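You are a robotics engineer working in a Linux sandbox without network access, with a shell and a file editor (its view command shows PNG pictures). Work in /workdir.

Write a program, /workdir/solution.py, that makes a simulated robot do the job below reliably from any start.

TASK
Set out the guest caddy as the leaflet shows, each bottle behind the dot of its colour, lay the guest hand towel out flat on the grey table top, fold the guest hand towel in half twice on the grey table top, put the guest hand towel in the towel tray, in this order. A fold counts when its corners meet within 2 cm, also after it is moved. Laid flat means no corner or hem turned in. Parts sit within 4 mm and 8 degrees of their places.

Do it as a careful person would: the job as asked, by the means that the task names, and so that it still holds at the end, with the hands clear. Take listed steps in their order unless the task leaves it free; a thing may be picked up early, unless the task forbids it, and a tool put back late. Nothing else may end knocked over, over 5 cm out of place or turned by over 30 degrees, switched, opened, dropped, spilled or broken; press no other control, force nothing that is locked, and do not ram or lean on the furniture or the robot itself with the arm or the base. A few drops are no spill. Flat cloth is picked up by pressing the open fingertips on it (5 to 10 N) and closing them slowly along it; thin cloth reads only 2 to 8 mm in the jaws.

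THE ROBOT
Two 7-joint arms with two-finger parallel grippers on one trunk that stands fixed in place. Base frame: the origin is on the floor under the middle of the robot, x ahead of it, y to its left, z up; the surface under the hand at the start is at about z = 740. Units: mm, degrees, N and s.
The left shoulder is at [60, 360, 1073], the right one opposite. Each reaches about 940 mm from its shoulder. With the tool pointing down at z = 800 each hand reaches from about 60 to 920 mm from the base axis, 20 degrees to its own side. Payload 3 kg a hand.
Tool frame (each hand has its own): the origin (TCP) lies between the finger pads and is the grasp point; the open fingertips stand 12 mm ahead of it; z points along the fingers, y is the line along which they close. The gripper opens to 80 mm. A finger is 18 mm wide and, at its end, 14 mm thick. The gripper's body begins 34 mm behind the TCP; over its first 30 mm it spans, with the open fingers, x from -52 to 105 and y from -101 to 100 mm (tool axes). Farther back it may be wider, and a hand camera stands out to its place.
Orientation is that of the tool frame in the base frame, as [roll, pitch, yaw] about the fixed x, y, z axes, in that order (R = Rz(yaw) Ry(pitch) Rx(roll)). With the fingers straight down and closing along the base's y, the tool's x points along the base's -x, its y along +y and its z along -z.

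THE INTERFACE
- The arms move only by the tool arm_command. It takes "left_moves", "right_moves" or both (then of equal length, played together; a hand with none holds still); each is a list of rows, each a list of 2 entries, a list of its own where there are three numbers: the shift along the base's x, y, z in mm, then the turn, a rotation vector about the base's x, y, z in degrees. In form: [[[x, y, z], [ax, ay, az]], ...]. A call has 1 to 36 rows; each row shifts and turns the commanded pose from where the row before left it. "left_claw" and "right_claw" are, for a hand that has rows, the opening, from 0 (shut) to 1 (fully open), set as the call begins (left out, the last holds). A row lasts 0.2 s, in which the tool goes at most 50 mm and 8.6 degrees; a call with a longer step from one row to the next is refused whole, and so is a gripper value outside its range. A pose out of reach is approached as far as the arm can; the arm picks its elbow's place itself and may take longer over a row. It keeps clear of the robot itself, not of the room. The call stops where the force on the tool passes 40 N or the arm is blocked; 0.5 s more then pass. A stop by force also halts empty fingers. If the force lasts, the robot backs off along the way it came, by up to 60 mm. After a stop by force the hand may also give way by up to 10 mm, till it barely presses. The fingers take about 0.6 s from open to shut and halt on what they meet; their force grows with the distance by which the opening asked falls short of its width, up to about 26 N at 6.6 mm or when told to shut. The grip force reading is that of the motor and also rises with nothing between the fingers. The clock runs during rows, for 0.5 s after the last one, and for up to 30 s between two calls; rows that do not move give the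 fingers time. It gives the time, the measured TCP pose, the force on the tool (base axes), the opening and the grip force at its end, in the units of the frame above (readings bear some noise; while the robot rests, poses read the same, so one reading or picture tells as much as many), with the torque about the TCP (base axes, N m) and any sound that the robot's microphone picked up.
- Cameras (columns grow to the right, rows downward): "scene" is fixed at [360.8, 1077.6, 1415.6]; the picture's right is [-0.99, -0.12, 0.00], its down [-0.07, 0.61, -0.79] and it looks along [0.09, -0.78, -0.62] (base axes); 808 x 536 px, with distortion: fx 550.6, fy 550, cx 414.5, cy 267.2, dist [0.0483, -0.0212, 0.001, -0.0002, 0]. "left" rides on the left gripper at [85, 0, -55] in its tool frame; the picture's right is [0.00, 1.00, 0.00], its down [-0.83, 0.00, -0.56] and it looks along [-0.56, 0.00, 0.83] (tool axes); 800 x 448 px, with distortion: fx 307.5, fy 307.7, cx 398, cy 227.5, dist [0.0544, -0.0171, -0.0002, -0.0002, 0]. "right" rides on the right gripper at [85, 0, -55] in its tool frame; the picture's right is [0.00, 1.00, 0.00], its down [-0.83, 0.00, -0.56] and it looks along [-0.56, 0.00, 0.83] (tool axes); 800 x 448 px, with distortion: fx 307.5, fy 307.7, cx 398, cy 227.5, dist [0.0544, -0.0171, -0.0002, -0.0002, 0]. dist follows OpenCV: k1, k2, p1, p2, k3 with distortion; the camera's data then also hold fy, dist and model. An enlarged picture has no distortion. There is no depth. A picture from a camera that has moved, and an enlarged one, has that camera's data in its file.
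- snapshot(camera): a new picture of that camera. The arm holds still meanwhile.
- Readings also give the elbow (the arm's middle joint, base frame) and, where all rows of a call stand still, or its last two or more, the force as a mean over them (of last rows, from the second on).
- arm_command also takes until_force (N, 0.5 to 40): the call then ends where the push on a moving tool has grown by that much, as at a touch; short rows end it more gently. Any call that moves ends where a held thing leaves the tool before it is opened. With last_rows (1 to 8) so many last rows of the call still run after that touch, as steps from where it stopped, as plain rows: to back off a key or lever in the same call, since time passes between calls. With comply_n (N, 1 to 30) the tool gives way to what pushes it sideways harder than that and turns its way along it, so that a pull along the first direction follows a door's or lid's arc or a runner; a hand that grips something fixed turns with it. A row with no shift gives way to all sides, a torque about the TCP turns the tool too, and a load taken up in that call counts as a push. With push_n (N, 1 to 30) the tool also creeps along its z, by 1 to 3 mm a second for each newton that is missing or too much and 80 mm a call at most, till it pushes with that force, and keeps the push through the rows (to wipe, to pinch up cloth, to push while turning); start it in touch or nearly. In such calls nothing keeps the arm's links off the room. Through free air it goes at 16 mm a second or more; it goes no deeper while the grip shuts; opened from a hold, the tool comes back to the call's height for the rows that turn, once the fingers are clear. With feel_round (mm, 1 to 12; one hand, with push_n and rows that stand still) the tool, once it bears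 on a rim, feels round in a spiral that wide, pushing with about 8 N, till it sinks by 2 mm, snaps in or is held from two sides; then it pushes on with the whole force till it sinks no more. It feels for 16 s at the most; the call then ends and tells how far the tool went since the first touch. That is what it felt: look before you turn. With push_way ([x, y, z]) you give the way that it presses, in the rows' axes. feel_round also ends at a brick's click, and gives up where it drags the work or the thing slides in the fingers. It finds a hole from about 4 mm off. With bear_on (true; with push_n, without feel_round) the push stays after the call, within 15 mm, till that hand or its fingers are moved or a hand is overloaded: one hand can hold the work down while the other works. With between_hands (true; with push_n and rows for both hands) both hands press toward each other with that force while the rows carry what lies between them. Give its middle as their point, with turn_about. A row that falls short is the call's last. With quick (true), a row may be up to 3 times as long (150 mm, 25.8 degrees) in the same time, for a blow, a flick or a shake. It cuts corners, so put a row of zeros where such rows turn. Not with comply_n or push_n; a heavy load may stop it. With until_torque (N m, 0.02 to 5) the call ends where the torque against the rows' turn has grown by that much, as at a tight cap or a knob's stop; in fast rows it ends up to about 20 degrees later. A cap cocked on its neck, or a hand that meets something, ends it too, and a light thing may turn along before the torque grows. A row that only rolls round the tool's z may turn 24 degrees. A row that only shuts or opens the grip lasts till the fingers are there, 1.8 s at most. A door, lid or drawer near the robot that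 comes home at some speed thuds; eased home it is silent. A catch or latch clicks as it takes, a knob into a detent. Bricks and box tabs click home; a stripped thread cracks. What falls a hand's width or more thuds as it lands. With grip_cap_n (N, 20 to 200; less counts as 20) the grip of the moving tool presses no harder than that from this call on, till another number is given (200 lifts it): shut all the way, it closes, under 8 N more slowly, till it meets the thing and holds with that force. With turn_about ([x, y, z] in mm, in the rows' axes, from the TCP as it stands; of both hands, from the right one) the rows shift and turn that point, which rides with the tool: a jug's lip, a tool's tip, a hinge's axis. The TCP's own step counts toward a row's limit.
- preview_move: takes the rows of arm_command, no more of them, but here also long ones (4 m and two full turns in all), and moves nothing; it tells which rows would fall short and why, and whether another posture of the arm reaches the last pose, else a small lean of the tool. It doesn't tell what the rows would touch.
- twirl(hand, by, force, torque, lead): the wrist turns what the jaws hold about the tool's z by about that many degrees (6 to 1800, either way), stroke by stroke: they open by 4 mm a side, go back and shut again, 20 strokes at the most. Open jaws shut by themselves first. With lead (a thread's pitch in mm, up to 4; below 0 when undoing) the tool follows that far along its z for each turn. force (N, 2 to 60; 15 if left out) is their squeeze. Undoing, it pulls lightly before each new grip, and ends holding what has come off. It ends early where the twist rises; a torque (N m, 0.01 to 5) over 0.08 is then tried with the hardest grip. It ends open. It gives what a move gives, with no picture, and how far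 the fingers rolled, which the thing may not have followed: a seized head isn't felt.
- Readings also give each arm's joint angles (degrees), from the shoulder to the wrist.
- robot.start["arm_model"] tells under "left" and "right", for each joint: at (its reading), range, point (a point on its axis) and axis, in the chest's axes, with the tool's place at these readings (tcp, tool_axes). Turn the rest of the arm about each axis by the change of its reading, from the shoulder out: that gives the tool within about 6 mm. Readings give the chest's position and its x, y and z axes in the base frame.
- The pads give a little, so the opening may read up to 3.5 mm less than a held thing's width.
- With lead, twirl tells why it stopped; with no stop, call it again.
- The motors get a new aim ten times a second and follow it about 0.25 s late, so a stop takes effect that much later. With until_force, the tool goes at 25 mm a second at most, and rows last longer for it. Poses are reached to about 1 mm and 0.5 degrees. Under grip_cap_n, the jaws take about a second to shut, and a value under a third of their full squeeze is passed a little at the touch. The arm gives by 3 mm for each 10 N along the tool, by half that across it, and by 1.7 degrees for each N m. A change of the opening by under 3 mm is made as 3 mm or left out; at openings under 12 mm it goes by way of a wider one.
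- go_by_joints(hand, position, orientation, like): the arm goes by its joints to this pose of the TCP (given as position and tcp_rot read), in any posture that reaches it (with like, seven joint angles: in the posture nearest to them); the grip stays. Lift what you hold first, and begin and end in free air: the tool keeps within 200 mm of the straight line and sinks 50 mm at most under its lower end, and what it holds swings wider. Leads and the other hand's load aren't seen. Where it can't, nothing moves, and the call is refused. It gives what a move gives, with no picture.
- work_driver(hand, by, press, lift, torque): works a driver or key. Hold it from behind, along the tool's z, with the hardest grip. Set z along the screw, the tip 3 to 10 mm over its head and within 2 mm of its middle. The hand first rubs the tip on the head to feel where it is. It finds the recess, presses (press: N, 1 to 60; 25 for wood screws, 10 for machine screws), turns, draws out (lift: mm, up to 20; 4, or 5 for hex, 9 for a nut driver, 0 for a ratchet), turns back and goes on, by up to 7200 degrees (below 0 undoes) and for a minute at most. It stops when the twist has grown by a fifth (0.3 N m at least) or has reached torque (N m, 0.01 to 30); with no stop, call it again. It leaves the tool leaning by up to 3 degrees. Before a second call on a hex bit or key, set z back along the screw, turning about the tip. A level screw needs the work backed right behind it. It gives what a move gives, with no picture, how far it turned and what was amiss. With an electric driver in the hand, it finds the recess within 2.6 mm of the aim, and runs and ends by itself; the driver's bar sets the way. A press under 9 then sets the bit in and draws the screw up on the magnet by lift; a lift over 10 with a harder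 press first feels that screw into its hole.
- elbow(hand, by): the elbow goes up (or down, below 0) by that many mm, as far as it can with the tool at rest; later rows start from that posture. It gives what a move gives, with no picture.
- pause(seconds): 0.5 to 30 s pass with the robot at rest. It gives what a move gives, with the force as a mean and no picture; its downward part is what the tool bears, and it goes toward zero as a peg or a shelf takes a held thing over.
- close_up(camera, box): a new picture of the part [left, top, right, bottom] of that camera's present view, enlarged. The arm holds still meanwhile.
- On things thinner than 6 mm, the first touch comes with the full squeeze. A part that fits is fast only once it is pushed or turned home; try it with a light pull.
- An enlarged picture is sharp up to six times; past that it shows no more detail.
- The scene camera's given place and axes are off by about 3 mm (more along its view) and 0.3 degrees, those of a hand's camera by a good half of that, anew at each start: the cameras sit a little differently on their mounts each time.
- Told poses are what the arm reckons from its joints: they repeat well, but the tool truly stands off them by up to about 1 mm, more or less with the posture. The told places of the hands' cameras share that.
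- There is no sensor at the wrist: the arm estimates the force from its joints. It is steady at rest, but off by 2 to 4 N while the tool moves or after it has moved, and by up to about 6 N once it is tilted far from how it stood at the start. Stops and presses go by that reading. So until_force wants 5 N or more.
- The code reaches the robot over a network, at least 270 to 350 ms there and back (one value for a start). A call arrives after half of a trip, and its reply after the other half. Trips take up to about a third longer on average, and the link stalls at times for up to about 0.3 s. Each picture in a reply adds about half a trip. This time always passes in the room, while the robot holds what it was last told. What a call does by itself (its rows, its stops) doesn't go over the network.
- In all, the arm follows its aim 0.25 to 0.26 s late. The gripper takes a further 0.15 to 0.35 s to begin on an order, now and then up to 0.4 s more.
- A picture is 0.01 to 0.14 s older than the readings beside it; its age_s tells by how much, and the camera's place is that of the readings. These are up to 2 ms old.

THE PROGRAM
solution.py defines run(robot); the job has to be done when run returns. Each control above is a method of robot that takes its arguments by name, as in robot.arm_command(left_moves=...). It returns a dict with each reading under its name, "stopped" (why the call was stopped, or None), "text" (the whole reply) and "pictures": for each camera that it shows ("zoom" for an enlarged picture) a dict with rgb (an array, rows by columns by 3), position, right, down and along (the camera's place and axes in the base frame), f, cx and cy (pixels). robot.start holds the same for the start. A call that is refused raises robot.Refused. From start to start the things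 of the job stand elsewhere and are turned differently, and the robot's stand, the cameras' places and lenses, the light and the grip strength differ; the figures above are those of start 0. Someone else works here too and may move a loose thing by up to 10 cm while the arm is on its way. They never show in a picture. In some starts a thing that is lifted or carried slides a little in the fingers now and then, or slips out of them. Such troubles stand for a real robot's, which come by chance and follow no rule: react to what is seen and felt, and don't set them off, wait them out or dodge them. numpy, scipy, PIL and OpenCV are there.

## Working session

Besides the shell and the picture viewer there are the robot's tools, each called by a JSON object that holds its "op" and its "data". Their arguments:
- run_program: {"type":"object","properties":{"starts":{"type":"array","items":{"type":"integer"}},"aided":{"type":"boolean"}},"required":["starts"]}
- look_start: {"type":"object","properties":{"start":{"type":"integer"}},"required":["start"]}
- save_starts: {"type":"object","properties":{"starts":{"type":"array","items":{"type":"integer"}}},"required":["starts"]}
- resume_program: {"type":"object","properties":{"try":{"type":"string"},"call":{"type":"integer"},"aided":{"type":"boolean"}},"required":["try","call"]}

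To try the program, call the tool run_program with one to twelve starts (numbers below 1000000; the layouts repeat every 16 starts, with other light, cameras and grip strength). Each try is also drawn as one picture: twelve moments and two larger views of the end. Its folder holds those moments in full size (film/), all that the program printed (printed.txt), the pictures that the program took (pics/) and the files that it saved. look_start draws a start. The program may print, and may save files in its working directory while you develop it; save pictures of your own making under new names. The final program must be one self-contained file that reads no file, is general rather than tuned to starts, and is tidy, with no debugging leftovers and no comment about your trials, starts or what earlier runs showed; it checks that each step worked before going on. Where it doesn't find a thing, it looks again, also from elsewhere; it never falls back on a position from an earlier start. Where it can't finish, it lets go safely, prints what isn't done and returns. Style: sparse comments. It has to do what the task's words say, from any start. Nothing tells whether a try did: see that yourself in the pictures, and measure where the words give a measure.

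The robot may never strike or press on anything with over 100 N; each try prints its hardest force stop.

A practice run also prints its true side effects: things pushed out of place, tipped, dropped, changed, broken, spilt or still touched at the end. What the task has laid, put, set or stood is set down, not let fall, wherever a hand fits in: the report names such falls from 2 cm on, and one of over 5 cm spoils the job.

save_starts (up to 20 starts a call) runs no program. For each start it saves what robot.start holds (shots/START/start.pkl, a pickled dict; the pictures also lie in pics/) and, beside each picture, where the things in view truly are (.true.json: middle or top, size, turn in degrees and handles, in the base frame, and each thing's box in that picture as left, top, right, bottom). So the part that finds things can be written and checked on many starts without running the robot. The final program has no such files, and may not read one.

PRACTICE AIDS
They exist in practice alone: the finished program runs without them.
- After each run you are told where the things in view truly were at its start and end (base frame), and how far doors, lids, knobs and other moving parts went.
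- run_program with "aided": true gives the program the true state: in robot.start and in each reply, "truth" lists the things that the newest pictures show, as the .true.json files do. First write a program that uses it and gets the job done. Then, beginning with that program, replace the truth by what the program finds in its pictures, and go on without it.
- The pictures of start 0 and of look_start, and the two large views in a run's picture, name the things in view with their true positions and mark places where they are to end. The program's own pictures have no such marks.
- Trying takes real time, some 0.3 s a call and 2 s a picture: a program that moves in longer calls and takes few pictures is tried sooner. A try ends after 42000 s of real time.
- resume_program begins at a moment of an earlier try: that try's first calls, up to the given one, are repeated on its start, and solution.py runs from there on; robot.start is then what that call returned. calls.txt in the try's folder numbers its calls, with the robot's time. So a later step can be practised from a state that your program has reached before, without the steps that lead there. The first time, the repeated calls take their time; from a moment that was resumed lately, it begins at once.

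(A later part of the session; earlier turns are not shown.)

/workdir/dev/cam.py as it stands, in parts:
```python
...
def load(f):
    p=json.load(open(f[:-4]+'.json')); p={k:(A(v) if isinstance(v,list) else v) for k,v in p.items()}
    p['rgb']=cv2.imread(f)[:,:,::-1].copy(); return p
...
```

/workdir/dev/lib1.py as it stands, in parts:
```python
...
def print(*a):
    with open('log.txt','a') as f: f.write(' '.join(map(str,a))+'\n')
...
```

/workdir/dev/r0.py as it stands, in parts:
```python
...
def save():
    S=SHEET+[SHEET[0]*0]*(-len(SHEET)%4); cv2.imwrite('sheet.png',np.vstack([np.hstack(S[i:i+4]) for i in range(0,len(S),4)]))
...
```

```bash
cd /workdir; ls runs/045_start258/; ls runs/045_start258/pics | wc -l; grep -v "^ *call" runs/045_start258/log.txt | cut -c1-200 | head -220
```

```text
calls.txt
film
film.png
log.txt
pics
printed.txt
solution.py
truth_004.json
truth_006.json
truth_007.json
truth_010.json
truth_019.json
truth_024.json
truth_033.json
truth_035.json
truth_038.json
truth_045.json
truth_050.json
truth_057.json
truth_104.json
truth_106.json
truth_109.json
truth_117.json
truth_122.json
truth_129.json
truth_131.json
truth_133.json
truth_136.json
truth_145.json
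truth_150.json
truth_159.json
truth_161.json
truth_175.json
truth_178.json
truth_180.json
truth_182.json
truth_184.json
truth_186.json
truth_189.json
truth_191.json
truth_193.json
truth_195.json
truth_197.json
truth_200.json
truth_209.json
truth_211.json
truth_213.json
truth_215.json
truth_218.json
truth_220.json
truth_222.json
truth_224.json
truth_226.json
truth_229.json
truth_231.json
truth_233.json
truth_235.json
truth_237.json
truth_240.json
truth_242.json
truth_244.json
truth_246.json
truth_248.json
truth_251.json
truth_253.json
truth_255.json
truth_257.json
truth_259.json
truth_262.json
truth_264.json
truth_266.json
truth_269.json
truth_282.json
truth_284.json
truth_287.json
truth_296.json
truth_298.json
truth_308.json
truth_310.json
truth_312.json
truth_315.json
truth_322.json
truth_327.json
truth_336.json
truth_338.json
truth_340.json
truth_348.json
truth_350.json
truth_352.json
truth_354.json
truth_357.json
truth_359.json
truth_361.json
truth_363.json
truth_365.json
truth_368.json
truth_370.json
truth_372.json
truth_374.json
truth_376.json
truth_379.json
truth_381.json
truth_383.json
truth_385.json
truth_387.json
truth_390.json
truth_392.json
truth_394.json
truth_396.json
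truth_398.json
truth_401.json
truth_403.json
truth_405.json
truth_407.json
truth_409.json
truth_412.json
truth_414.json
truth_416.json
truth_418.json
truth_420.json
truth_423.json
truth_425.json
truth_427.json
truth_429.json
truth_431.json
truth_434.json
244
8 10.7 plan green bottle -> [Plan(0 right [ 455. -272.  804.    0.    0.    0.] [ 677. -262.  812.    0.    0.    0.]) True]   
33 57.0 is_home green bottle . -> True [0.74, 0.73] T[680.0, -263.0] z748.0 tilt0 yaw-75.0 seat[ 677.7 -262.2] 
33 57.0 put_in green bottle -> True [0.71, 0.77, 0.67, 0.81, 0.62]  
36 60.4 plan yellow bottle -> [Plan(2 right [ 502. -357.  804.   90.    0.    0.] [ 677. -306.  812.   90.    0.    0.]) True]   
  STOP 42 75.1 stopped in row 3 (right hand): the held thing left the tool; the commanded pose is now the measured one
  STOP 55 95.9 stopped in row 4 (right hand): the force on the tool changed by as much as was asked; the commanded pose now lies on the row's line, as far along as the tool go
  STOP 62 105.6 stopped in row 4 (right hand): the force on the tool changed by as much as was asked; the commanded pose now lies on the row's line, as far along as the tool go
  STOP 68 113.7 stopped in row 4 (right hand): the force on the tool changed by as much as was asked; the commanded pose now lies on the row's line, as far along as the tool go
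  STOP 74 122.1 stopped in row 4 (right hand): the force on the tool changed by as much as was asked; the commanded pose now lies on the row's line, as far along as the tool go
  STOP 80 130.5 stopped in row 5 (right hand): the force on the tool changed by as much as was asked; the commanded pose now lies on the row's line, as far along as the tool go
  STOP 86 138.8 stopped in row 4 (right hand): the force on the tool changed by as much as was asked; the commanded pose now lies on the row's line, as far along as the tool go
  STOP 90 144.4 stopped in row 4 (right hand): the force on the tool changed by as much as was asked; the commanded pose now lies on the row's line, as far along as the tool go
  STOP 96 152.8 stopped in row 4 (right hand): the force on the tool changed by as much as was asked; the commanded pose now lies on the row's line, as far along as the tool go
  STOP 99 158.6 stopped in row 5 (right hand): the force on the tool changed by as much as was asked; the commanded pose now lies on the row's line, as far along as the tool go
102 164.5 put_in yellow bottle -> True [0.76, 0.33, 0.37, 0.35, 0.46]  cpu3
107 171.4 plan yellow bottle -> [Plan(22 right [ 500. -359.  806.   30.   10.    6.] [ 727. -303.  814.   37.   10.    7.]) True]   
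  STOP 125 203.0 stopped in row 9 (right hand): the force on the tool changed by as much as was asked; the commanded pose now lies on the row's line, as far along as the tool go
129 208.5 is_home yellow bottle . -> True [0.63, 0.63] T[730.0, -304.0] z748.0 tilt0 yaw-68.0 seat[ 728.6 -303.8] 
129 208.5 put_in yellow bottle -> True [0.78, 0.78, 0.6, 0.77, 0.6]  
134 215.4 plan pink bottle -> [Plan(13 right [ 626. -190.  804.   30.    0.    0.] [ 721. -347.  812.   37.    0.    0.]) True]   
159 266.6 is_home pink bottle . -> True [0.64, 0.64] T[723.0, -347.0] z748.0 tilt0 yaw157.0 seat[ 721.6 -347.7] 
159 266.6 put_in pink bottle -> True [0.8, 0.76, 0.75, 0.68, 0.61]  
167 270.2 plan beaker -> [None False]   cpu4
173 270.2 plan beaker -> [None False]   cpu3
173 270.2 put_in beaker -> False   cpu7
176 284.2 plan toothbrush -> [Plan(7 right [ 401. -464.  758.   92.   -0.   15.] [ 706. -457.  899.   82.  -10.  -74.]) True]   
178 289.6 put_in toothbrush -> True [0.31]  
187 356.0 plan toothbrush -> [Plan(7 right [ 400. -464.  755.   92.   -0.   16.] [ 706. -457.  899.   82.  -10.  -74.]) True]   
189 384.2 put_in toothbrush -> True [0.21, 0.35]  
198 452.3 plan toothbrush -> [Plan(9 right [ 399. -464.  754.   91.   -0.   11.] [ 706. -457.  899.   82.  -11.  -79.]) True]   
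207 496.0 put_in toothbrush -> True [0.32, 0.42]  
216 561.8 plan toothbrush -> [Plan(15 right [ 394. -464.  760.   85.    2.   21.] [ 707. -449.  899.   82.  -10.  -74.]) True]   
218 589.2 put_in toothbrush -> True [0.23, 0.25]  
227 655.6 plan toothbrush -> [Plan(16 right [ 394. -465.  760.   85.    2.   21.] [ 707. -449.  899.   82.  -10.  -74.]) True]   
229 683.9 put_in toothbrush -> True [0.26, 0.3]  
238 749.3 plan toothbrush -> [Plan(15 right [ 394. -464.  760.   85.    2.   20.] [ 707. -449.  899.   82.  -10.  -74.]) True]   
240 776.8 put_in toothbrush -> True [0.26, 0.28]  
249 841.1 plan toothbrush -> [Plan(15 right [ 394. -465.  760.   85.    2.   21.] [ 707. -449.  899.   82.  -10.  -74.]) True]   
251 870.5 put_in toothbrush -> True [0.21, 0.28]  
260 937.2 plan toothbrush -> [Plan(15 right [ 394. -464.  760.   85.    2.   21.] [ 707. -448.  899.   82.  -10.  -74.]) True]   
262 966.3 put_in toothbrush -> True [0.25, 0.27]  
267 975.0 plan soap dish -> [Plan(66 right [ 457. -119.  761.   78.    2.   10.] [ 661. -241.  769.   -8.   10.   -1.]) True]   
  STOP 276 1016.2 stopped in row 9 (right hand): the held thing left the tool; the commanded pose is now the measured one
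280 1023.6 put_in soap dish -> True [0.64]  
285 1029.5 plan soap dish -> [Plan(85 right [ 565. -204.  763.  211.   -8.   -5.] [ 661. -241.  769.   -8.   10.   -1.]) True]   
  STOP 304 1096.8 stopped in row 2 (right hand): the force on the tool changed by as much as was asked; the commanded pose now lies on the row's line, as far along as the tool go
308 1102.3 is_home soap dish . -> True [0.55, 0.68] T[658.0, -282.0] z748.0 tilt0 yaw-98.0 seat[ 656.4 -281. ] 
308 1102.3 put_in soap dish -> True [0.55, 0.69, 0.49, 0.74, 0.51]  
313 1108.2 plan soap -> [Plan(44 right [ 520. -475.  763.    8.   10.    1.] [ 654. -281.  778.   -8.   10.   -1.]) True]   
336 1163.8 is_home soap . -> True [0.52, 0.85] T[658.0, -282.0] z753.0 tilt0 yaw83.0 seat[ 656.5 -279. ] 
336 1163.8 put_in soap -> True [0.85, 0.87, 0.42, 0.19, 0.16]  
346 1170.5 plan beaker -> [None False]   cpu4
346 1170.5 put_in beaker -> False   cpu4
355 1262.0 plan toothbrush -> [Plan(15 right [ 395. -464.  761.   85.    2.   21.] [ 706. -448.  899.   82.  -10.  -74.]) True]   
357 1289.9 put_in toothbrush -> True [0.23, 0.28]  
366 1355.4 plan toothbrush -> [Plan(15 right [ 395. -464.  761.   85.    2.   21.] [ 706. -448.  899.   82.  -10.  -74.]) True]   
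368 1383.1 put_in toothbrush -> True [0.26, 0.27]  
377 1448.8 plan toothbrush -> [Plan(15 right [ 394. -465.  759.   85.    2.   21.] [ 706. -448.  899.   82.  -10.  -74.]) True]   
379 1477.5 put_in toothbrush -> True [0.26, 0.26]  
388 1544.0 plan toothbrush -> [Plan(15 right [ 394. -464.  760.   85.    2.   21.] [ 706. -448.  899.   82.  -10.  -74.]) True]   
390 1572.7 put_in toothbrush -> True [0.24, 0.3]  
399 1638.7 plan toothbrush -> [Plan(15 right [ 394. -465.  759.   85.    2.   21.] [ 706. -448.  899.   82.  -10.  -74.]) True]   
401 1667.1 put_in toothbrush -> True [0.22, 0.27]  
410 1735.8 plan toothbrush -> [Plan(15 right [ 394. -465.  759.   85.    2.   20.] [ 706. -448.  899.   82.  -10.  -74.]) True]   
412 1762.8 put_in toothbrush -> True [0.22, 0.29]  
421 1831.2 plan toothbrush -> [Plan(15 right [ 395. -464.  761.   85.    2.   20.] [ 707. -448.  899.   82.  -10.  -74.]) True]   
423 1860.0 put_in toothbrush -> True [0.25, 0.33]  
432 1927.5 plan toothbrush -> [Plan(15 right [ 395. -464.  760.   85.    2.   20.] [ 706. -448.  899.   82.  -10.  -74.]) True]   
434 1957.6 put_in toothbrush -> True [0.26, 0.36]  
434 1957.6 set_out -> [beaker toothbrush] [0.73, 0.67, 0.67, 0.67, 0.84]  cpu1384
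CRASH ~~~~~~~^^
  File "solution.py", line 2446, in g
    n=len(LAST); t0=time.process_time(); r=f(s,*a,**k); dt=time.process_time()-t0
                                           ~^^^^^^^^^^
  File "solution.py", line 2038, in draw_aside
    outline, middle = self.look(), self.bench.caddy[:2, 3]
                      ~~~~~~~~~^^
  File "solution.py", line 2544, in look
    if SPY.t>LIMIT and SPY.truth: raise GiveUp('time')
                                  ^^^^^^^^^^^^^^^^^^^^
<run_path>.GiveUp: time
```

```bash
cd /workdir; cat src/b_sight.py
```

```text
# ---------------------------------------------------------------- pictures

# Hue, its tolerance and least saturation, in the plane (log R/G, log B/G) with the table at 0.
COLOURS = {"pink": (15, 20, 0.22), "purple": (62, 22, 0.22), "teal": (180, 20, 0.2), "green": (-137, 20, 0.25),
           "yellow": (-83, 12, 0.45), "wood": (-61, 14, 0.33), "cream": (-72, 36, 0.06)}
OPPONENT = np.float32([[0.33, 0.34, 0.33], [1, -1, 0], [0, 0.8, -0.8]])
EDGE_HALF = 0.03


class View:
    """A picture, balanced so that the table is grey with brightness 1, and its camera."""

    def __init__(self, picture, tint=np.float32(1), shift=(0, 0, 0)):
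        self.camera = rigid(np.column_stack([picture[k] for k in ("right", "down", "along")]), picture["position"])
        self.camera[:3, 3] = carry(self.camera, shift)
        self.focal, self.centre = vec(picture["f"], picture.get("fy", picture["f"])), vec(picture["cx"], picture["cy"])
        self.dist = vec(picture.get("dist", np.zeros(5)))
        rgb = (picture["rgb"].astype(np.float32) + 3) / tint
        soft = cv2.GaussianBlur(rgb, (0, 0), 1.0)
        red, blue = np.log(soft[..., 0] / soft[..., 1]), np.log(soft[..., 2] / soft[..., 1])
        self.hue, self.saturation = np.degrees(np.arctan2(blue, red)), np.hypot(red, blue)
        plain = soft[:290, :, 1][self.saturation[:290] < 0.05]
        level = np.median(plain) if plain.size > 2000 else 170.0
        self.bright = soft[..., 1] / level
        self.image = cv2.GaussianBlur(rgb / level, (0, 0), 0.7) @ OPPONENT.T
        self.open = np.ones(self.hue.shape, np.uint8)
        self.open[:2] = self.open[-2:] = self.open[:, :2] = self.open[:, -2:] = 0
        self.masks, self.slopes = {}, None

    @property
    def eye(self):
        return self.camera[:3, 3]

    def pixels(self, points):
        local = (points - self.eye) @ self.camera[:3, :3]
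        flat = local[..., :2] / np.maximum(local[..., 2:], 1)
        r2 = np.minimum((flat ** 2).sum(-1, keepdims=True), 3)
        bent = flat * (1 + r2 * (self.dist[0] + r2 * self.dist[1]) + 2 * flat @ self.dist[[3, 2], None])
        return (bent + r2 * self.dist[[3, 2]]) * self.focal + self.centre

    def onto(self, pixels, z):
        """Where the rays through these pixels meet the height z."""
        lens = np.array([[self.focal[0], 0, self.centre[0]], [0, self.focal[1], self.centre[1]], [0, 0, 1]])
        flat = cv2.undistortPoints(np.asarray(pixels, float).reshape(-1, 1, 2), lens, self.dist)
        rays = at_height(flat.reshape(-1, 2), 1) @ self.camera[:3, :3].T
        return self.eye[:2] + rays[:, :2] * (z - self.eye[2]) / np.minimum(rays[:, 2:], -0.02)

    def index(self, pixels):
        rows, columns = self.open.shape
        return (np.clip(pixels[..., 1] + 0.5, 0, rows - 1).astype(int),
                np.clip(pixels[..., 0] + 0.5, 0, columns - 1).astype(int))

    def hide(self, points):
        """Takes what lies behind this convex body out of the view."""
        points = points[(points - self.eye) @ self.camera[:3, 2] > 15]
        if len(points) > 2:
            cv2.fillConvexPoly(self.open, cv2.convexHull(np.int32(self.pixels(points).clip(-4000, 4000))), 0)

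    def without(self, bodies):
        view = copy.copy(self)
        view.open = self.open.copy()
        for body in bodies:
            view.hide(body)
        return view

    def mask(self, colour):
        if colour not in self.masks:
            if colour == "table":
                found = (self.saturation < 0.07) & (self.bright > 0.45) & (self.bright < 1.3)
            elif colour == "white":
                found = (self.saturation < 0.2) & (self.bright > 1.13)
            elif colour == "pale":
                ground = cv2.medianBlur(np.uint8(self.bright.clip(0, 1.7) * 150), 151) / 150
                found = (self.bright > 1.04 * ground) & (self.saturation < 0.13)
            elif colour == "ridge":
                size = int(9 * self.focal[0] / max(self.eye[2] - 825, 100)) | 1
                kernel = cv2.getStructuringElement(cv2.MORPH_ELLIPSE, (size + 2, size + 2))
                found = (cv2.morphologyEx(self.bright, cv2.MORPH_TOPHAT, kernel) > 0.04) & (self.saturation < 0.2)
            else:
                hue, tolerance, least = COLOURS[colour]
                found = (np.abs(wrap(self.hue - hue)) < tolerance) & (self.saturation > least)
                if colour == "cream":
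                    found &= (self.saturation < 0.3) & (self.bright > 1)
            self.masks[colour] = found
        return self.masks[colour]

    def shows(self, colour, points):
        where = self.index(self.pixels(points))
        return self.mask(colour)[where] & (self.open[where] > 0)

    def covers(self, points):
        return self.open[self.index(self.pixels(points))].all()

    def edginess(self, pixels, normals):
        """From 0 to 1, how strong an edge lies across each normal."""
        if self.slopes is None:
            dx, dy = (cv2.Sobel(self.image, cv2.CV_32F, i, 1 - i, scale=1 / 8) for i in (1, 0))
            xx, xy, yy = (cv2.blur((a * b).sum(-1), (3, 3)) for a, b in ((dx, dx), (dx, dy), (dy, dy)))
            self.slopes = np.dstack([xx + yy, xx - yy, 2 * xy])
        where = self.index(pixels)
        total, even, odd = np.moveaxis(self.slopes[where], -1, 0)
        agree = (even * (normals[:, 0] ** 2 - normals[:, 1] ** 2) + odd * 2 * normals.prod(1)) / (total + 1e-9)
        strength = np.sqrt(total)
        return np.where(self.open[where], strength / (strength + EDGE_HALF) * np.maximum(agree, 0) ** 2, 0.15)

    def edge_near(self, pixels, normals, span):
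        """Offset along each normal of the best edge within the span, and its strength."""
        steps = np.arange(-span - 1.5, span + 1.6, 0.5)
        grid = (pixels[:, None] + steps[:, None] * normals[:, None]).astype(np.float32)
        along = left_of(normals)[:, None].astype(np.float32)
        profile = sum(cv2.remap(self.image, grid + k * along, None, cv2.INTER_LINEAR, borderMode=cv2.BORDER_REPLICATE)
                      for k in (-1, 0, 1)) / 3
        slope, steps = norm(profile[:, 4:] - profile[:, :-4], axis=2) / 2, steps[2:-2]
        before, here, after = slope[:, :-2], slope[:, 1:-1], slope[:, 2:]
        merit = here * ((here >= before) & (here >= after)) * (1 - 0.5 * (steps[1:-1] / span) ** 2)
        pick = np.arange(len(pixels)), merit.argmax(1)
        fine = (after - before)[pick] / np.maximum((2 * here - before - after)[pick], 1e-6) / 4
        return steps[1:-1][pick[1]] + fine.clip(-0.25, 0.25), merit[pick] / (merit[pick] + EDGE_HALF)


# ---------------------------------------------------------------- fitting shapes to pictures

def ring(radius, z, half=(0, 0), middle=(0, 0), count=32):
    """A closed level loop: a circle, or a rectangle with corners of that radius."""
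    spokes = way((np.arange(count + 1) + 0.5) * 360 / count)
    return at_height(vec(middle) + np.sign(spokes) * half + radius * spokes, z)


def spaced(view, frame, line, spacing=4.0):
    """Evenly spaced points of a line of the shape, with their pixels and normals in the picture."""
    line = np.vstack([np.linspace(a, b, 2 + int(norm(b - a) // 20))[:-1] for a, b in zip(line, line[1:])] + [line[-1:]])
    run = vec(0, np.cumsum(norm(np.diff(view.pixels(carry(frame, line)).clip(-100, 900), axis=0), axis=1)))
    count = int(np.clip(run[-1] / spacing, 2, 120))
    at = (np.arange(count) + 0.5) * run[-1] / count
    points, back, forth = (np.column_stack([np.interp(at + d, run, c) for c in line.T]) for d in (0, -0.7, 0.7))
    pixels, back, forth = (view.pixels(carry(frame, p)) for p in (points, back, forth))
    return points, pixels, left_of(unit(forth - back))


class Shape:
    """How a thing looks: convex bodies give its outline, lines on its top are always seen, bands on its
    walls from their right. Probes are (colour, points that have it, points that don't); it may have
    others for when it has fallen over."""

    def __init__(self, bodies=(), lines=(), bands=(), probes=(), fallen=None):
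        self.bodies, self.lines, self.bands, self.probes, self.fallen = bodies, lines, bands, probes, fallen or probes

    def probes_for(self, rotation):
        return self.probes if stands(rotation) else self.fallen

    def edges(self, view, frame):
        eye = carry(np.linalg.inv(frame), view.eye)
        found = [spaced(view, frame, line) for line in self.lines]
        for band in self.bands:
            points, pixels, normals = spaced(view, frame, band)
            facing = (left_of(unit(np.gradient(points, axis=0))) * unit(eye - points)[:, :2]).sum(1) < -0.12
            found.append((points[facing], pixels[facing], normals[facing]))
        shadows = [np.float32(view.pixels(carry(frame, body))) for body in self.bodies]
        hulls = [cv2.convexHull(shadow, returnPoints=False).ravel() for shadow in shadows]
        for i, (body, hull) in enumerate(zip(self.bodies, hulls)):
            points, pixels, normals = spaced(view, frame, body[np.append(hull, hull[0])])
            others = [shadows[k][hulls[k]] for k in range(len(hulls)) if k != i]
            outer = np.array([all(cv2.pointPolygonTest(o, tuple(p), True) < -0.1 for o in others) for p in pixels])
            found.append((points[outer], pixels[outer], normals[outer]))
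        points, pixels, normals = map(np.vstack, zip(*found))
        seen = view.open[view.index(pixels)] > 0
        return carry(frame, points[seen]), pixels[seen], normals[seen], seen.mean()

    def likeness(self, view, rotation, origins):
        """From 0 to 1, how well the colours agree for the shape at each origin."""
        total, probes = 0, self.probes_for(rotation)
        for colour, inside, outside in probes:
            have, lack = (view.shows(colour, origins[:, None] + p @ rotation.T).mean(1) for p in (inside, outside))
            total = total + have - lack
        return total / len(probes)

    def matches(self, view, frame):
        unrolled = frame[:3, :3] @ turn(z=0 if stands(frame) else -roll_of(frame))
        return float(self.likeness(view, unrolled, frame[None, :3, 3])[0])


def slide(direction, span):
    return vec(direction, 0, 0, 0), span


def pivot(axis, span):
    return vec(0, 0, 0, axis), span


def on_table(span, angle=0.0):
    return [slide((1, 0, 0), span), slide((0, 1, 0), span)] + [pivot((0, 0, 1), angle)] * bool(angle)


def fit(shape, frame, views, freedoms, about=None):
    """Moves the frame within its freedoms till the shape's edges lie on those of the pictures.
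    Gives the frame and a score from 0 to 1."""
    twists, spans = np.array([f[0] for f in freedoms]), vec([f[1] for f in freedoms])
    about = frame[:3, 3].copy() if about is None else about

    def motion(amounts):
        twist = amounts @ twists
        rotation = turn(*twist[3:])
        return rigid(rotation, about + twist[:3] - rotation @ about)

    score, total = 0.0, np.zeros(len(spans))
    for coarse, span in ((1, 0), (4, 0), (0, 3.0), (0, 2.0), (0, 1.5), (0, 1.5)):
        nudges = [motion(total + 0.1 * e) @ np.linalg.inv(motion(total)) for e in np.eye(len(spans))]
        sights = []
        for view in views:
            points, pixels, normals, _ = shape.edges(view, motion(total) @ frame)
            if len(points) >= 10:
                drift = np.stack([view.pixels(carry(nudge, points)) - pixels for nudge in nudges]) * 10
                sights.append((view, pixels, normals, drift))
        if not sights:
            return frame, 0.0
        across = np.vstack([(drift * normals).sum(-1).T for _, _, normals, drift in sights])
        if coarse:
            counts = np.maximum(spans / coarse * np.sqrt((across ** 2).mean(0)) / 1.1, 0.6)
            counts = (counts * min(1, (6000 / np.prod(2 * counts + 1)) ** (1 / len(spans)))).round()
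            steps = [np.arange(-n, n + 1) * s / coarse / max(n, 1) for n, s in zip(counts, spans)]
            grid = np.stack(np.meshgrid(*steps), -1).reshape(-1, len(spans))
            some = slice(None, None, len(across) // 150 + 1)
            merit = np.hstack([view.edginess(pixels[some] + np.tensordot(grid, drift[:, some], 1), normals[some])
                               for view, pixels, normals, drift in sights]).mean(1)
            total += grid[np.argmax(merit - 0.01 * ((grid / spans) ** 2).sum(1))]
            continue
        offset, strength = np.hstack([view.edge_near(pixels, normals, span) for view, pixels, normals, _ in sights])
        change = np.zeros(len(spans))
        for _ in range(4):
            weight = strength / (1 + ((offset - across @ change) / (0.3 * span)) ** 2)
            stiffness = across.T @ (across * weight[:, None]) + np.diag(1 / spans ** 2)
            change = np.linalg.solve(stiffness, across.T @ (offset * weight) - total / spans ** 2)
        total += change
        score = np.mean(strength * (np.abs(offset - across @ change) < 1.0))
    return motion(total) @ frame, float(score)


def search(shape, views, spots, z, rotations, freedoms, least=0.3, tries=3):
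    """Looks for a shape at these spots of the table; gives (edge score, colour score, frame), best first."""
    origins, guesses = at_height(spots, z), []
    for rotation in rotations:
        colour, inside, _ = shape.probes_for(rotation)[0]
        seeds = origins[:, None] + inside[::len(inside) // 5] @ rotation.T
        near = origins[sum(view.shows(colour, seeds).sum(1) for view in views) > 1]
        likeness = sum(shape.likeness(view, rotation, near) for view in views)
        guesses += [(likeness[i], near[i], rotation) for i in np.argsort(-likeness)[:150] if likeness[i] > least]
    found, tried = [], []
    for _, origin, rotation in sorted(guesses, key=lambda guess: -guess[0]):
        if len(tried) < tries and all(norm(origin - other) > 14 for other in tried):
            tried.append(origin)
            frame, score = fit(shape, rigid(rotation, origin), views, freedoms)
            found.append((score, sum(shape.matches(view, frame) for view in views), frame))
    return sorted(found, key=lambda f: -f[0] - 0.5 * f[1])


def box(x, y, z):
    return lattice(x, y, z, step=1000)


def sides(*corners):
    return [np.array(pair, float) for pair in zip(corners, corners[1:])]


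PADS = Shape(lines=[np.array(line) * (1, side, 1) for side in (1, -1) for line in (
    [(9, 41.5, 9.55), (9, 48, 9.55)], [(9, 49.6, 8), (9, 49.6, -4)], [(7, 48.7, -5.35), (-7, 48.7, -5.35)],
    [(-9, 48, -5.2), (-9, 41.5, -5.2)], [(-9, 40.35, -4), (-9, 40.35, 0)])])
PADS_BIAS = vec(-0.15, -0.6, 0.5)


def table_tint(picture):
    """The colour that the grey table has in this camera."""
    pixels = lattice((8, 790), (8, 296), step=5).astype(int)
    x = View(picture).onto(pixels, TABLE)[:, 0]
    pixels = pixels[np.abs(x - 510) <= max(110, np.percentile(np.abs(x - 510), 15))]
    rgb = cv2.blur(picture["rgb"], (5, 5))[pixels[:, 1], pixels[:, 0]] + 3.0
    chroma = np.log(rgb[:, ::2] / rgb[:, 1:2])
    seeds = chroma[::7]
    support = np.exp(-(norm(seeds[:, None] - chroma, axis=2) / 0.04) ** 2) @ rgb[:, 1] ** 2
    mode = seeds[np.argmax(support * np.exp(-(norm(seeds, axis=1) / 0.3) ** 2))]
    for _ in range(3):
        mode = np.median(chroma[norm(chroma - mode, axis=1) < 0.04], 0)
    return np.float32(np.exp([mode[0], 0, mode[1]]))


def looking(target, distance, yaw, slant):
    """A pose from which the hand's camera sees the target, well clear of the fingers."""
    pose = vec(0, 0, 0, yaw, (slant - 24) * way(yaw))
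    pose[:3] = target - axes(pose) @ (CAMERA_AT + distance * turn(y=-24)[:, 2])
    return pose


class Eyes:
    """The hand cameras; the place of each is set right by the sight of its own finger pads."""

    def __init__(self, arms):
        self.arms, self.tint, self.shift, self.first = arms, {}, {}, {}
        for hand in HANDS:
            picture, tool = arms.robot.start["pictures"][hand], arms.frame(hand)
            self.tint[hand] = table_tint(picture)
            view = View(picture, self.tint[hand])
            seen, score = fit(PADS, tool, [view], [slide(*f) for f in zip(view.camera[:3, :3].T, (7, 7, 12))])
            self.shift[hand] = ((tool - seen)[:3, 3] @ view.camera[:3, :3] + PADS_BIAS) * (score > 0.45)
            self.first[hand] = self.view(hand, picture)

    def view(self, hand, picture):
        view = View(picture, self.tint[hand], self.shift[hand])
        for each in HANDS:
            for finger in np.split(fingers(self.arms.gap(each)), 2):
                view.hide(carry(self.arms.frame(each), finger))
        view.hide(carry(self.arms.frame(OTHER[hand]), PALM))
        return view

    def look(self, hand):
        return self.view(hand, self.arms.robot.snapshot(camera=hand)["pictures"][hand])
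```

```bash
cd /workdir; ls runs/045_start258/pics | sed -n 40,90p | tr '\n' ' '; sed -n 160,192p runs/045_start258/calls.txt | cut -c1-200; cat runs/045_start258/truth_178.json | python -c "
import json,sys
d=json.load(sys.stdin)
print(json.dumps(d)[:3000])"
```

```text
149_right.png 157_right.json 157_right.png 160_right.json 160_right.png 162_right.json 162_right.png 166_right.json 166_right.png 176_right.json 176_right.png 181_right.json 181_right.png 191_right.json 191_right.png 194_right.json 194_right.png 208_right.json 208_right.png 212_right.json 212_right.png 214_right.json 214_right.png 216_right.json 216_right.png 219_right.json 219_right.png 222_right.json 222_right.png 226_right.json 226_right.png 228_right.json 228_right.png 230_right.json 230_right.png 233_right.json 233_right.png 236_right.json 236_right.png 240_right.json 240_right.png 249_right.json 249_right.png 252_right.json 252_right.png 254_right.json 254_right.png 257_right.json 257_right.png 260_right.json 260_right.png 160 270.2 s arm_command
161 270.6 s snapshot
162 275.0 s preview_move
163 275.4 s preview_move
164 275.8 s preview_move
165 276.3 s preview_move
166 276.7 s preview_move
167 277.1 s preview_move
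168 280.9 s preview_move
169 281.4 s preview_move
170 281.7 s preview_move
171 282.1 s preview_move
172 282.6 s preview_move
173 283.0 s preview_move
174 284.2 s arm_command
175 284.6 s snapshot
176 285.4 s preview_move
177 289.6 s arm_command
178 290.1 s snapshot
179 295.0 s arm_command
180 295.4 s snapshot
181 297.9 s arm_command
182 298.3 s snapshot
183 323.3 s arm_command
184 323.6 s snapshot
185 356.0 s arm_command
186 356.4 s snapshot
187 380.2 s preview_move
188 384.2 s arm_command
189 384.6 s snapshot
190 389.7 s arm_command
191 390.1 s snapshot
192 392.6 s arm_command
[{"name": "guest shampoo bottle", "centre": [735.0, -260.0, 794.0], "size": [30.0, 30.0, 92.0], "yaw": -83.0, "tilt": 0, "foot_top_z": [748.0, 840.0]}, {"name": "guest conditioner bottle", "centre": [730.0, -304.0, 794.0], "size": [30.0, 30.0, 92.0], "yaw": -68.0, "tilt": 0, "foot_top_z": [748.0, 840.0]}, {"name": "guest lotion bottle", "centre": [723.0, -347.0, 794.0], "size": [30.0, 30.0, 92.0], "yaw": 157.0, "tilt": 0, "foot_top_z": [748.0, 840.0]}, {"name": "guest beaker", "centre": [405.0, -535.0, 783.0], "size": [52.0, 52.0, 85.0], "yaw": -145.0, "tilt": 0, "foot_top_z": [740.0, 825.0]}, {"name": "guest soap dish", "centre": [499.0, -126.0, 748.0], "size": [84.0, 50.0, 16.0], "yaw": 168.0, "tilt": 0, "foot_top_z": [740.0, 756.0]}, {"name": "guest soap", "centre": [523.0, -475.0, 751.0], "size": [66.0, 36.0, 22.0], "yaw": 98.0, "tilt": 0, "foot_top_z": [740.0, 762.0]}, {"name": "guest toothbrush", "centre": [399.0, -397.0, 761.0], "size": [18.0, 12.0, 168.0], "yaw": 2.0, "tilt": 90, "foot_top_z": [750.0, 771.0]}, {"name": "guest hand towel", "centre": [534.0, -11.0, 763.0], "corners": [[540.0, -128.0, 759.0], [649.0, 14.0, 758.0], [523.0, 115.0, 750.0], [361.0, 25.0, 748.0]], "top_z": 814.0, "own_corners":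 [[572.0, -74.0, 743.0], [634.0, 3.0, 743.0], [595.0, 107.0, 743.0], [361.0, 25.0, 748.0]], "lies_open": 0.31}, {"name": "towel tray", "top": [577.0, 376.0, 746.0], "size": [206.0, 276.0], "yaw": -85.0}, {"name": "toothbrush rest", "centre": [400.0, -373.0, 749.0], "size": [80.0, 32.0, 18.0], "yaw": -88.0, "tilt": 0, "foot_top_z": [740.0, 758.0]}, {"name": "guest caddy", "centre": [685.0, -352.0, 757.0], "size": [250.0, 134.0, 34.0], "yaw": -98.0, "tilt": 0, "foot_top_z": [740.0, 774.0]}]
```

```bash
cd /workdir; cat src/a_base.py
```

```text
"""Sets out the guest caddy, then lays out, folds and puts away the guest hand towel.

A pose is [x, y, z, yaw, lean x, lean y]: the tool points down, is turned by yaw (at 0 its camera
is on the robot's side), and its fingers then lean toward (lean x, lean y) by that many degrees.
"""
import copy
import itertools
import math
from collections import namedtuple

import cv2
import numpy as np
from scipy.optimize import minimize
from scipy.spatial import cKDTree
from scipy.spatial.transform import Rotation

TABLE = 740.0
HANDS = ("left", "right")
SIDE = {"left": 1, "right": -1}
OTHER = {"left": "right", "right": "left"}
SHOULDER = {"left": np.array([60.0, 360, 1073]), "right": np.array([60.0, -360, 1073])}
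CAMERA_AT = np.array([85.0, 0, -55])
FINGERTIP = 12.0
DOWNWARD = np.diag([-1.0, 1, -1])
STILL = [[0, 0, 0], [0, 0, 0]]
norm = np.linalg.norm


class GiveUp(Exception):
    """A step can't be finished."""


# ---------------------------------------------------------------- geometry

def vec(*parts):
    return np.hstack(parts).astype(float)


def unit(v):
    return v / np.maximum(norm(v, axis=-1, keepdims=True), 1e-9)


def heading(v):
    return math.degrees(math.atan2(v[1], v[0]))


def way(angle):
    angle = np.radians(angle)
    return np.stack([np.cos(angle), np.sin(angle)], -1)


def left_of(v):
    return np.stack([-v[..., 1], v[..., 0]], -1)


def wrap(angle, middle=0.0, span=360.0):
    return (angle - middle + span / 2) % span - span / 2 + middle


def cost_of(option):
    return option[0]


def turn(x=0.0, y=0.0, z=0.0):
    return cv2.Rodrigues(np.radians(vec(x, y, z)))[0]


def rigid(rotation, origin):
    frame = np.eye(4)
    frame[:3, :3], frame[:3, 3] = rotation, origin
    return frame


def upright(xy, z=TABLE, yaw=0.0):
    return rigid(turn(z=yaw), vec(xy[:2], z))


def stands(frame):
    return frame[2, 2] > 0.7


def roll_of(frame):
    """How far a lying thing has rolled from having its y axis up."""
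    return math.degrees(math.atan2(frame[2, 0], frame[2, 1]))


def carry(frame, points):
    return np.asarray(points) @ frame[:3, :3].T + frame[:3, 3]


def at_height(xy, z):
    xy = np.asarray(xy, float)
    return np.concatenate([xy, np.full(xy.shape[:-1] + (1,), float(z))], -1)


def axes(pose):
    return turn(pose[5], -pose[4]) @ turn(z=pose[3]) @ DOWNWARD


def frame_of(pose):
    return rigid(axes(pose), pose[:3])


def azimuth(hand, xy):
    return heading(xy[:2] - SHOULDER[hand][:2])


def easy_yaw(hand, xy, yaw, span=360.0):
    """The equivalent yaw nearest to the middle of the last joint's range."""
    return wrap(yaw, azimuth(hand, xy) - 45 * SIDE[hand], span)


def pose_of(hand, frame):
    z = frame[:3, 2]
    lean = unit(z[:2]) * math.degrees(math.atan2(norm(z[:2]), -z[2]))
    yaw = heading((turn(lean[1], -lean[0]).T @ frame[:3, :3] @ DOWNWARD)[:, 0])
    return vec(frame[:3, 3], easy_yaw(hand, frame[:3, 3], yaw), lean)


def moved(pose, xy=(0, 0), z=0.0):
    return pose + vec(xy, z, 0, 0, 0)


def tips_at(xy, z, yaw=0.0, lean=(0, 0)):
    pose = vec(xy, z, yaw, lean)
    pose[:3] -= FINGERTIP * axes(pose)[:, 2]
    return pose


def stretch(hand, pose):
    """Distance from the shoulder to the wrist."""
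    z = axes(pose)[:, 2]
    d = SHOULDER[hand] - (pose[:3] - 207 * z)
    along = d @ z
    return math.hypot(along, math.sqrt(max(d @ d - along ** 2, 0)) - 88)


def strain(hand, pose):
    """0 for an easy pose, more toward the arm's limits, infinite beyond them."""
    length = stretch(hand, pose)
    twist = abs(pose[3] - azimuth(hand, pose) + 45 * SIDE[hand])
    if not 222 < length < 686 or twist > 155:
        return math.inf
    return 0.5 * max(0, 270 - length, length - 640) + 0.3 * max(0, twist - 110) + 2 * max(0, twist - 147)


# ---------------------------------------------------------------- obstacles

class Block:
    """An upright prism on the table: a rectangle, grown by a radius."""

    def __init__(self, middle, top, half=(0, 0), yaw=0.0, radius=0.0):
        self.middle, self.top, self.half, self.radius = vec(middle[:2]), top, vec(half), radius
        self.axes = turn(z=yaw)[:2, :2]

    def beside(self, xy):
        q = np.abs((xy - self.middle) @ self.axes) - self.half
        return norm(np.maximum(q, 0), axis=-1) + np.minimum(q.max(-1), 0) - self.radius

    def distance(self, points, far=40.0):
        points = points[points[:, 2] < self.top + far]
        if not len(points):
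            return far
        side, above = self.beside(points[:, :2]), points[:, 2] - self.top
        outside = np.hypot(np.maximum(side, 0), np.maximum(above, 0))
        return (outside + np.minimum(np.maximum(side, above), 0)).min()


class Heap(Block):
    """Discs round these spots."""

    def __init__(self, spots, top, radius):
        super().__init__((0, 0), top, radius=radius)
        self.spots = cKDTree(spots)

    def beside(self, xy):
        return self.spots.query(xy)[0] - self.radius


def lattice(*spans, step=14.0):
    lines = [np.linspace(a, b, math.ceil(abs(b - a) / step) + 1) for a, b in spans]
    return np.stack(np.meshgrid(*lines, indexing="ij"), -1).reshape(-1, len(spans))


PALM = np.vstack([
    lattice((-20, 20), (-101, 101), (-34, -34)),
    lattice((-24, 24), (-101, 101), (-60, -60), step=24),
    lattice((-32, 32), (-101, 101), (-95, -95), step=32),
    lattice((-52, -28), (-35, 35), (-85, -45), step=24),
    lattice((45, 106), (-21, 21), (-80, -40), step=21),
    *[at_height(r * way(np.arange(0, 360, 30)), z) for r, z in ((50, -105), (55, -150), (62, -200), (62, -250))],
])


def fingers(gap):
    one = np.vstack([lattice((-9, 9), (gap / 2, gap / 2 + thick), (z, z), step=9)
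                     for z, thick in ((12, 14), (-5, 15), (-18, 21), (-30, 26))])
    return np.vstack([one, one * (1, -1, 1)])


def crowding(pose, gap, blocks, gripped=(), room=12.0):
    """0 where the hand has room, more as it nears things, infinite where it would touch."""
    frame = frame_of(pose)
    palm, tips = carry(frame, PALM), carry(frame, fingers(gap))
    if palm[:, 2].min() < TABLE + 4 or tips[:, 2].min() < TABLE + 0.5:
        return math.inf
    whole = np.vstack([palm, tips])
    gaps = np.array([b.distance(whole) for b in blocks] + [b.distance(palm) + 6 for b in gripped] + [room])
    return math.inf if gaps.min() < 0.5 else float(np.sum(np.maximum(room - gaps, 0) ** 2) * 40 / room ** 2)


# ---------------------------------------------------------------- arms

class Arms:
    def __init__(self, robot):
        self.robot, self.now = robot, robot.start

    def frame(self, hand):
        rotation = Rotation.from_euler("xyz", self.now[hand + "_tcp_rot"], degrees=True)
        return rigid(rotation.as_matrix(), self.now[hand + "_position"])

    def pose(self, hand):
        return pose_of(hand, self.frame(hand))

    def gap(self, hand):
        return self.now[hand + "_finger_gap"]

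    def rows(self, paths, step, swing):
        """Rows that take each hand through its list of poses, all hands in time."""
        paths = {hand: [self.pose(hand), *path] for hand, path in paths.items()}
        rows = {hand: [] for hand in paths}
        for legs in zip(*[zip(path, path[1:]) for path in paths.values()]):
            count = max(math.ceil(max(norm((b - a)[:3]) / step, (abs(b[3] - a[3]) + norm((b - a)[4:])) / swing, 1))
                        for a, b in legs)
            for hand, (a, b) in zip(paths, legs):
                poses = np.linspace(a, b, count + 1)
                for p, q in zip(poses, poses[1:]):
                    spin = Rotation.from_matrix(axes(q) @ axes(p).T).as_rotvec(degrees=True)
                    rows[hand].append([(q - p)[:3].tolist(), spin.tolist()])
        return rows

    def command(self, rows, gap=None, **options):
        for hand, moves in rows.items():
            options[hand + "_moves"] = moves
            if gap is not None:
                options[hand + "_claw"] = min(gap, 80) / 80
        self.now = self.robot.arm_command(**options)
        if "left the tool" in (self.now["stopped"] or ""):
            # Only once the fingers have come to rest does their gap tell whether they are empty.
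            self.now = {**self.robot.pause(seconds=1.5), "stopped": self.now["stopped"]}
        return not self.now["stopped"]

    def hold(self, hands, rows=1, gap=None, **options):
        return self.command({hand: [STILL] * rows for hand in hands}, gap, **options)

    def follow(self, paths, step=48.0, gap=None, **options):
        """True if the hands went all the way."""
        rows = self.rows(paths, step, 8.4)
        for i in range(0, max(map(len, rows.values())), 36):
            if not self.command({hand: moves[i:i + 36] for hand, moves in rows.items()}, gap, **options):
                return False
        if self.lag(paths) > 2.5 and not options:
            self.hold(paths)
        return self.lag(paths) < 8

    def lag(self, paths):
        return max(norm((self.pose(hand) - path[-1])[:3]) for hand, path in paths.items())

    def move(self, hand, *poses, **options):
        return self.follow({hand: poses}, **options)

    def settle(self, hand, pose):
        for _ in range(3):
            error = self.pose(hand) - pose
            if norm(error[:3]) < 0.4 and norm(error[3:]) < 0.4:
                break
            self.move(hand, pose, pose)

    def route(self, hand, start, goal, height):
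        """Up, round the shoulder at no less than that height, and down."""
        first, last = start.copy(), goal.copy()
        first[2], last[2] = max(start[2], height), max(goal[2], height)
        shoulder = SHOULDER[hand][:2]
        path = []
        for share in np.linspace(0, 1, math.ceil(norm((last - first)[:2]) / 140) + 1)[1:]:
            pose = first + share * (last - first)
            radius = np.interp(share, (0, 1), [norm(p[:2] - shoulder) for p in (first, last)])
            angle = np.interp(share, (0, 1), [azimuth(hand, p) for p in (first, last)])
            pose[:2] = shoulder + radius * way(angle)
            path.append(pose)
        return [first] * bool(first[2] > start[2] + 1) + path + [goal] * bool(last[2] > goal[2] or not path)

    def travel(self, hand, goal, height=890.0, **options):
        if self.move(hand, *self.route(hand, self.pose(hand), goal, height), **options):
            return True
        aloft = min(self.pose(hand)[2], goal[2]) >= min(height, TABLE + 130)
        return not self.now["stopped"] and aloft and self.by_joints(hand, goal)

    def by_joints(self, hand, goal):
        """Goes there in the posture nearest to the one with the elbow up."""
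        turns, inward = Rotation.from_matrix(axes(goal)).as_euler("xyz", degrees=True), -SIDE[hand] * azimuth(hand, goal)
        try:
            self.now = self.robot.go_by_joints(hand=hand, position=goal[:3].tolist(), orientation=turns.tolist(),
                                               like=[inward, -10, 0, 135, 0, 55, inward + SIDE[hand] * float(goal[3])])
        except self.robot.Refused:
            return False
        return self.lag({hand: [goal]}) < 8

    def routes(self, goals, height):
        paths = {hand: self.route(hand, self.pose(hand), goal, height) for hand, goal in goals.items()}
        return {hand: path + path[-1:] * (max(map(len, paths.values())) - len(path)) for hand, path in paths.items()}

    def can_follow(self, paths):
        rows = self.rows(paths, 400, 60)
        try:
            reply = self.robot.preview_move(**{hand + "_moves": moves for hand, moves in rows.items()})
        except self.robot.Refused:
            return False
        return "every row is in reach" in reply["text"]
```

```bash
cd /workdir; cat dev/w8.py; cat dev/dbg.py | head -120; ls dev; sed -n 1,20p runs/045_start258/printed.txt | cut -c1-200
```

```text
def state(T):
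    C=tw()[T.order]; X=way(T.hem_end); N=np.array([X,T.sideways*left_of(X)])
    return [I([*(N@(c-C[0])[:2]),c[2]-740]) for c in C[1:]],spreadof(C[:,:2])
_in=Towel.inspect
def inspect(T,o):
    r=_in(T,o); tray=T.in_tray(o.middle)
    if hasattr(T,'order'): log(SPY.n,SPY.t,'INSP','tray' if tray else 'table',r and I(r[2]@r[1]),*state(T),sides(o,T.hem_end),*(['low',I(r[2]@(r[0]+r[1]-LOW[0])),I(LOW[0]-tw()[T.order[0],:2])] if r and LOW[0] is not None else [])); LOW[0]=None
    return r
Towel.inspect=inspect
_sq=Towel.square_up
LOW=[None]
def square_up(T,o,wanted,low=None):
    LOW[0]=low; r=_sq(T,o,wanted,low); log(SPY.n,SPY.t,'TRAY' if T.in_tray(o.middle) else 'ERR2',r<20,round(r,1) if r<99 else None,*state(T)); return r
Towel.square_up=square_up
_ff=Towel.first_fold
def first_fold(T,o):
    C=tw(); i=np.argsort(C[:,0]); B,A=(sorted(j,key=lambda k:-C[k,1]*T.sideways) for j in(i[:2],i[2:])); T.order=[A[0],B[0],B[1],A[1]]
    r=_ff(T,o); C=tw()[T.order]; f=vec(1,T.sideways,1)
    log(SPY.n,SPY.t,'ERR1',r,I((C[1]-C[0])*f),I((C[2]-C[3])*f)); return r
Towel.first_fold=first_fold
_lk=Towel.look
def look(T,layers=1):
    if SPY.t>LIMIT and SPY.truth: raise GiveUp('time')
    o=_lk(T,layers); twlog(f'look a{o.area:.2f} {sides(o,T.hem_end)}'); return o
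Towel.look=look
_lay=Towel.lay
def lay(T,p,d=False,farther=0): log('   lay short' if d else '   lay sure'); return _lay(T,p,d,farther)
Towel.lay=lay
_pa=Towel.put_away
def put_away(T):
    try: return _pa(T)
    except GiveUp as e: log(SPY.n,SPY.t,'GIVEUP',e); return False
Towel.put_away=put_away
LIMIT=1450
def bt(s):
    if 'guest caddy' not in SPY.truth: return ''
    t,c=SPY.truth.get('guest toothbrush'),SPY.truth['guest caddy']; F=upright(c['centre'],TABLE,c['yaw']+90)
    return t and f"true{(carry(np.linalg.inv(F),t['centre'])[:2]-(36.6,-98)).round()} z{t['foot_top_z'][0]} tilt{t['tilt']} yaw{I(wrap(t['yaw']-c['yaw']))} caddy{c['centre'][:2]} est{s.bench.caddy[:2,3]}"

_dj=do_job
def do_job(*a):
    try: _dj(*a); log(SPY.n,SPY.t,'DONE',a[1])
    except Exception:
        import traceback; log('CRASH',traceback.format_exc()[-500:]); raise
_run=run
@guarded
def run(robot):
    trace_towel(); trace(Caddy,'set_out',args=False); trace(Caddy,'put_in'); trace(Caddy,'look_over'); trace(Caddy,'plan',args=False); trace(Caddy,'see_brush_in_hole',lambda s,v:bt(s),False); trace(Towel,'crosswise_site')
    trace(Caddy,'is_home',lambda s,p,v:f'{tr(p.name)} seat{s.seat(p)[:2,3]}')
    _run(robot)
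import time
np.set_printoptions(suppress=True,precision=1,linewidth=200)
def log(*a):
    with open('log.txt','a') as f: f.write(' '.join(map(str,a))+'\n')
class Spy:
    def __init__(s,r): s._r=r; s.start=r.start; s.Refused=r.Refused; s.truth={}; s.n=0; s.t=0; s.note(r.start)
    def note(s,r):
        for t in r.get('truth') or []:
            if 'centre' in t or t['name']=='grey table top': s.truth[t['name']]=t
        s.seen=[t['name'] for t in r.get('truth') or []]
    def __getattr__(s,n):
        f=getattr(s._r,n)
        def g(**k):
            try: r=f(**k)
            except s.Refused as e:
                log('  REFUSED',n,e); raise
            s.n+=1; s.t=r.get('t',s.t)
            if 'pictures' in r and r['pictures']:
                s.note(r)
                if r.get('truth'):
                    import json; json.dump(r['truth'],open(f'truth_{s.n:03d}.json','w'))
            if n=='preview_move':
                if 'every row is' not in r['text']: log('  PREVIEW',s.n,r['text'][:260])
            elif r.get('stopped'): log('  STOP',s.n,s.t,r['stopped'][:160])
            for a in r:
                if 'out of reach' in a: log('  SHORT',s.n,s.t,a,r[a])
            return r
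        return g

def guarded(f):
    def run(robot):
        global SPY
        SPY=Spy(robot)
        try: f(SPY)
        except Exception:
            import traceback; log('CRASH',traceback.format_exc()[-900:])
    return run
a.png
a1.png
a2.png
b.png
c1.py
c2.py
c3.py
c4.py
cam.py
cv.py
data.py
dbg.py
e1.py
e2.py
e3.py
e4.py
e5.py
e6.py
e7.py
e8.py
e9.py
edge1.py
edge2.py
f1.py
f2.py
f3.py
f4.py
f5.py
f6.py
f7.py
f8.py
f9.py
fake.py
faketowel.py
flat1.py
g1.py
g10.py
g11.py
g2.py
g3.py
g4.py
g5.py
g6.py
g7.py
g8.py
g9.py
h1.py
hems0.py
iv.py
iv2.py
iv3.py
layouts.py
lays.py
lg.sh
lib0.py
lib1.py
lib2.py
lk.py
lt.sh
map.py
mk.sh
mont.py
o1.txt
o2.txt
over1.py
over2.py
p21.py
r0.py
r1.py
r2.py
reg43.py
reg44.py
replay.py
sig.py
sitemap.py
sites.py
sites2.py
snap.py
sp.py
st2.py
t1.py
t10.py
t2.py
t3.py
t4.py
t5.py
t6.py
t7.py
t8.py
t9.py
tint1.py
top.py
tr.py
trayt.py
tv.py
tw.py
vw.py
vw2.py
vz.py
w0.py
w1.py
w2.py
w3.py
w4.py
w5.py
w5t.py
w6.py
w6t.py
w7.py
w7t.py
w8.py
w8t.py
w9.py
x0.py
x1.py
x2.py
x2t.py
x3.py
x4.py
x4t.py
x5.py
x5t.py
y1.py
y1t.py
y2.py
Stopped: time
Not done, caddy: beaker, toothbrush
Not done, towel: folding it and putting it in the tray
```

```bash
cd /workdir; python - <<'E'
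import json,glob
for f in sorted(glob.glob('runs/045_start258/pics/*.json'))[22:40]:
    d=json.load(open(f)); print(f[-14:], [round(x) for x in d['position']], [round(x,2) for x in d['along']])
E
```

```text
162_right.json [498, -542, 1173] [0.43, -0.0, -0.9]
166_right.json [552, -233, 930] [0.49, 0.28, -0.82]
176_right.json [652, -398, 996] [0.45, 0.33, -0.83]
181_right.json [653, -399, 907] [0.45, 0.34, -0.82]
191_right.json [653, -400, 950] [0.45, 0.34, -0.82]
194_right.json [551, -352, 1190] [0.25, -0.0, -0.97]
208_right.json [551, -352, 1190] [0.25, -0.0, -0.97]
212_right.json [403, -560, 859] [-0.03, 0.76, -0.65]
214_right.json [551, -352, 1191] [0.24, -0.0, -0.97]
216_right.json [498, -542, 1174] [0.44, 0.01, -0.9]
219_right.json [498, -162, 1174] [0.44, -0.0, -0.9]
222_right.json [431, -352, 1189] [0.25, -0.0, -0.97]
226_right.json [402, -562, 855] [-0.02, 0.77, -0.64]
228_right.json [552, -352, 1190] [0.24, 0.0, -0.97]
230_right.json [498, -543, 1174] [0.44, 0.0, -0.9]
233_right.json [499, -161, 1173] [0.44, -0.01, -0.9]
236_right.json [431, -353, 1190] [0.25, 0.0, -0.97]
240_right.json [399, -559, 862] [-0.01, 0.71, -0.71]
```

```bash
cd /workdir; grep PREVIEW runs/045_start258/log.txt | head -8 | cut -c1-330; python - <<'E'
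from PIL import Image
ims=[Image.open(f'runs/045_start258/pics/{n}_right.png') for n in (208,212,226,240)]
W=Image.new('RGB',(1600,896))
for i,m in enumerate(ims): W.paste(m,((i%2)*800,(i//2)*448))
W.save('dev/a.png')
E
```

```text
(no output)
```

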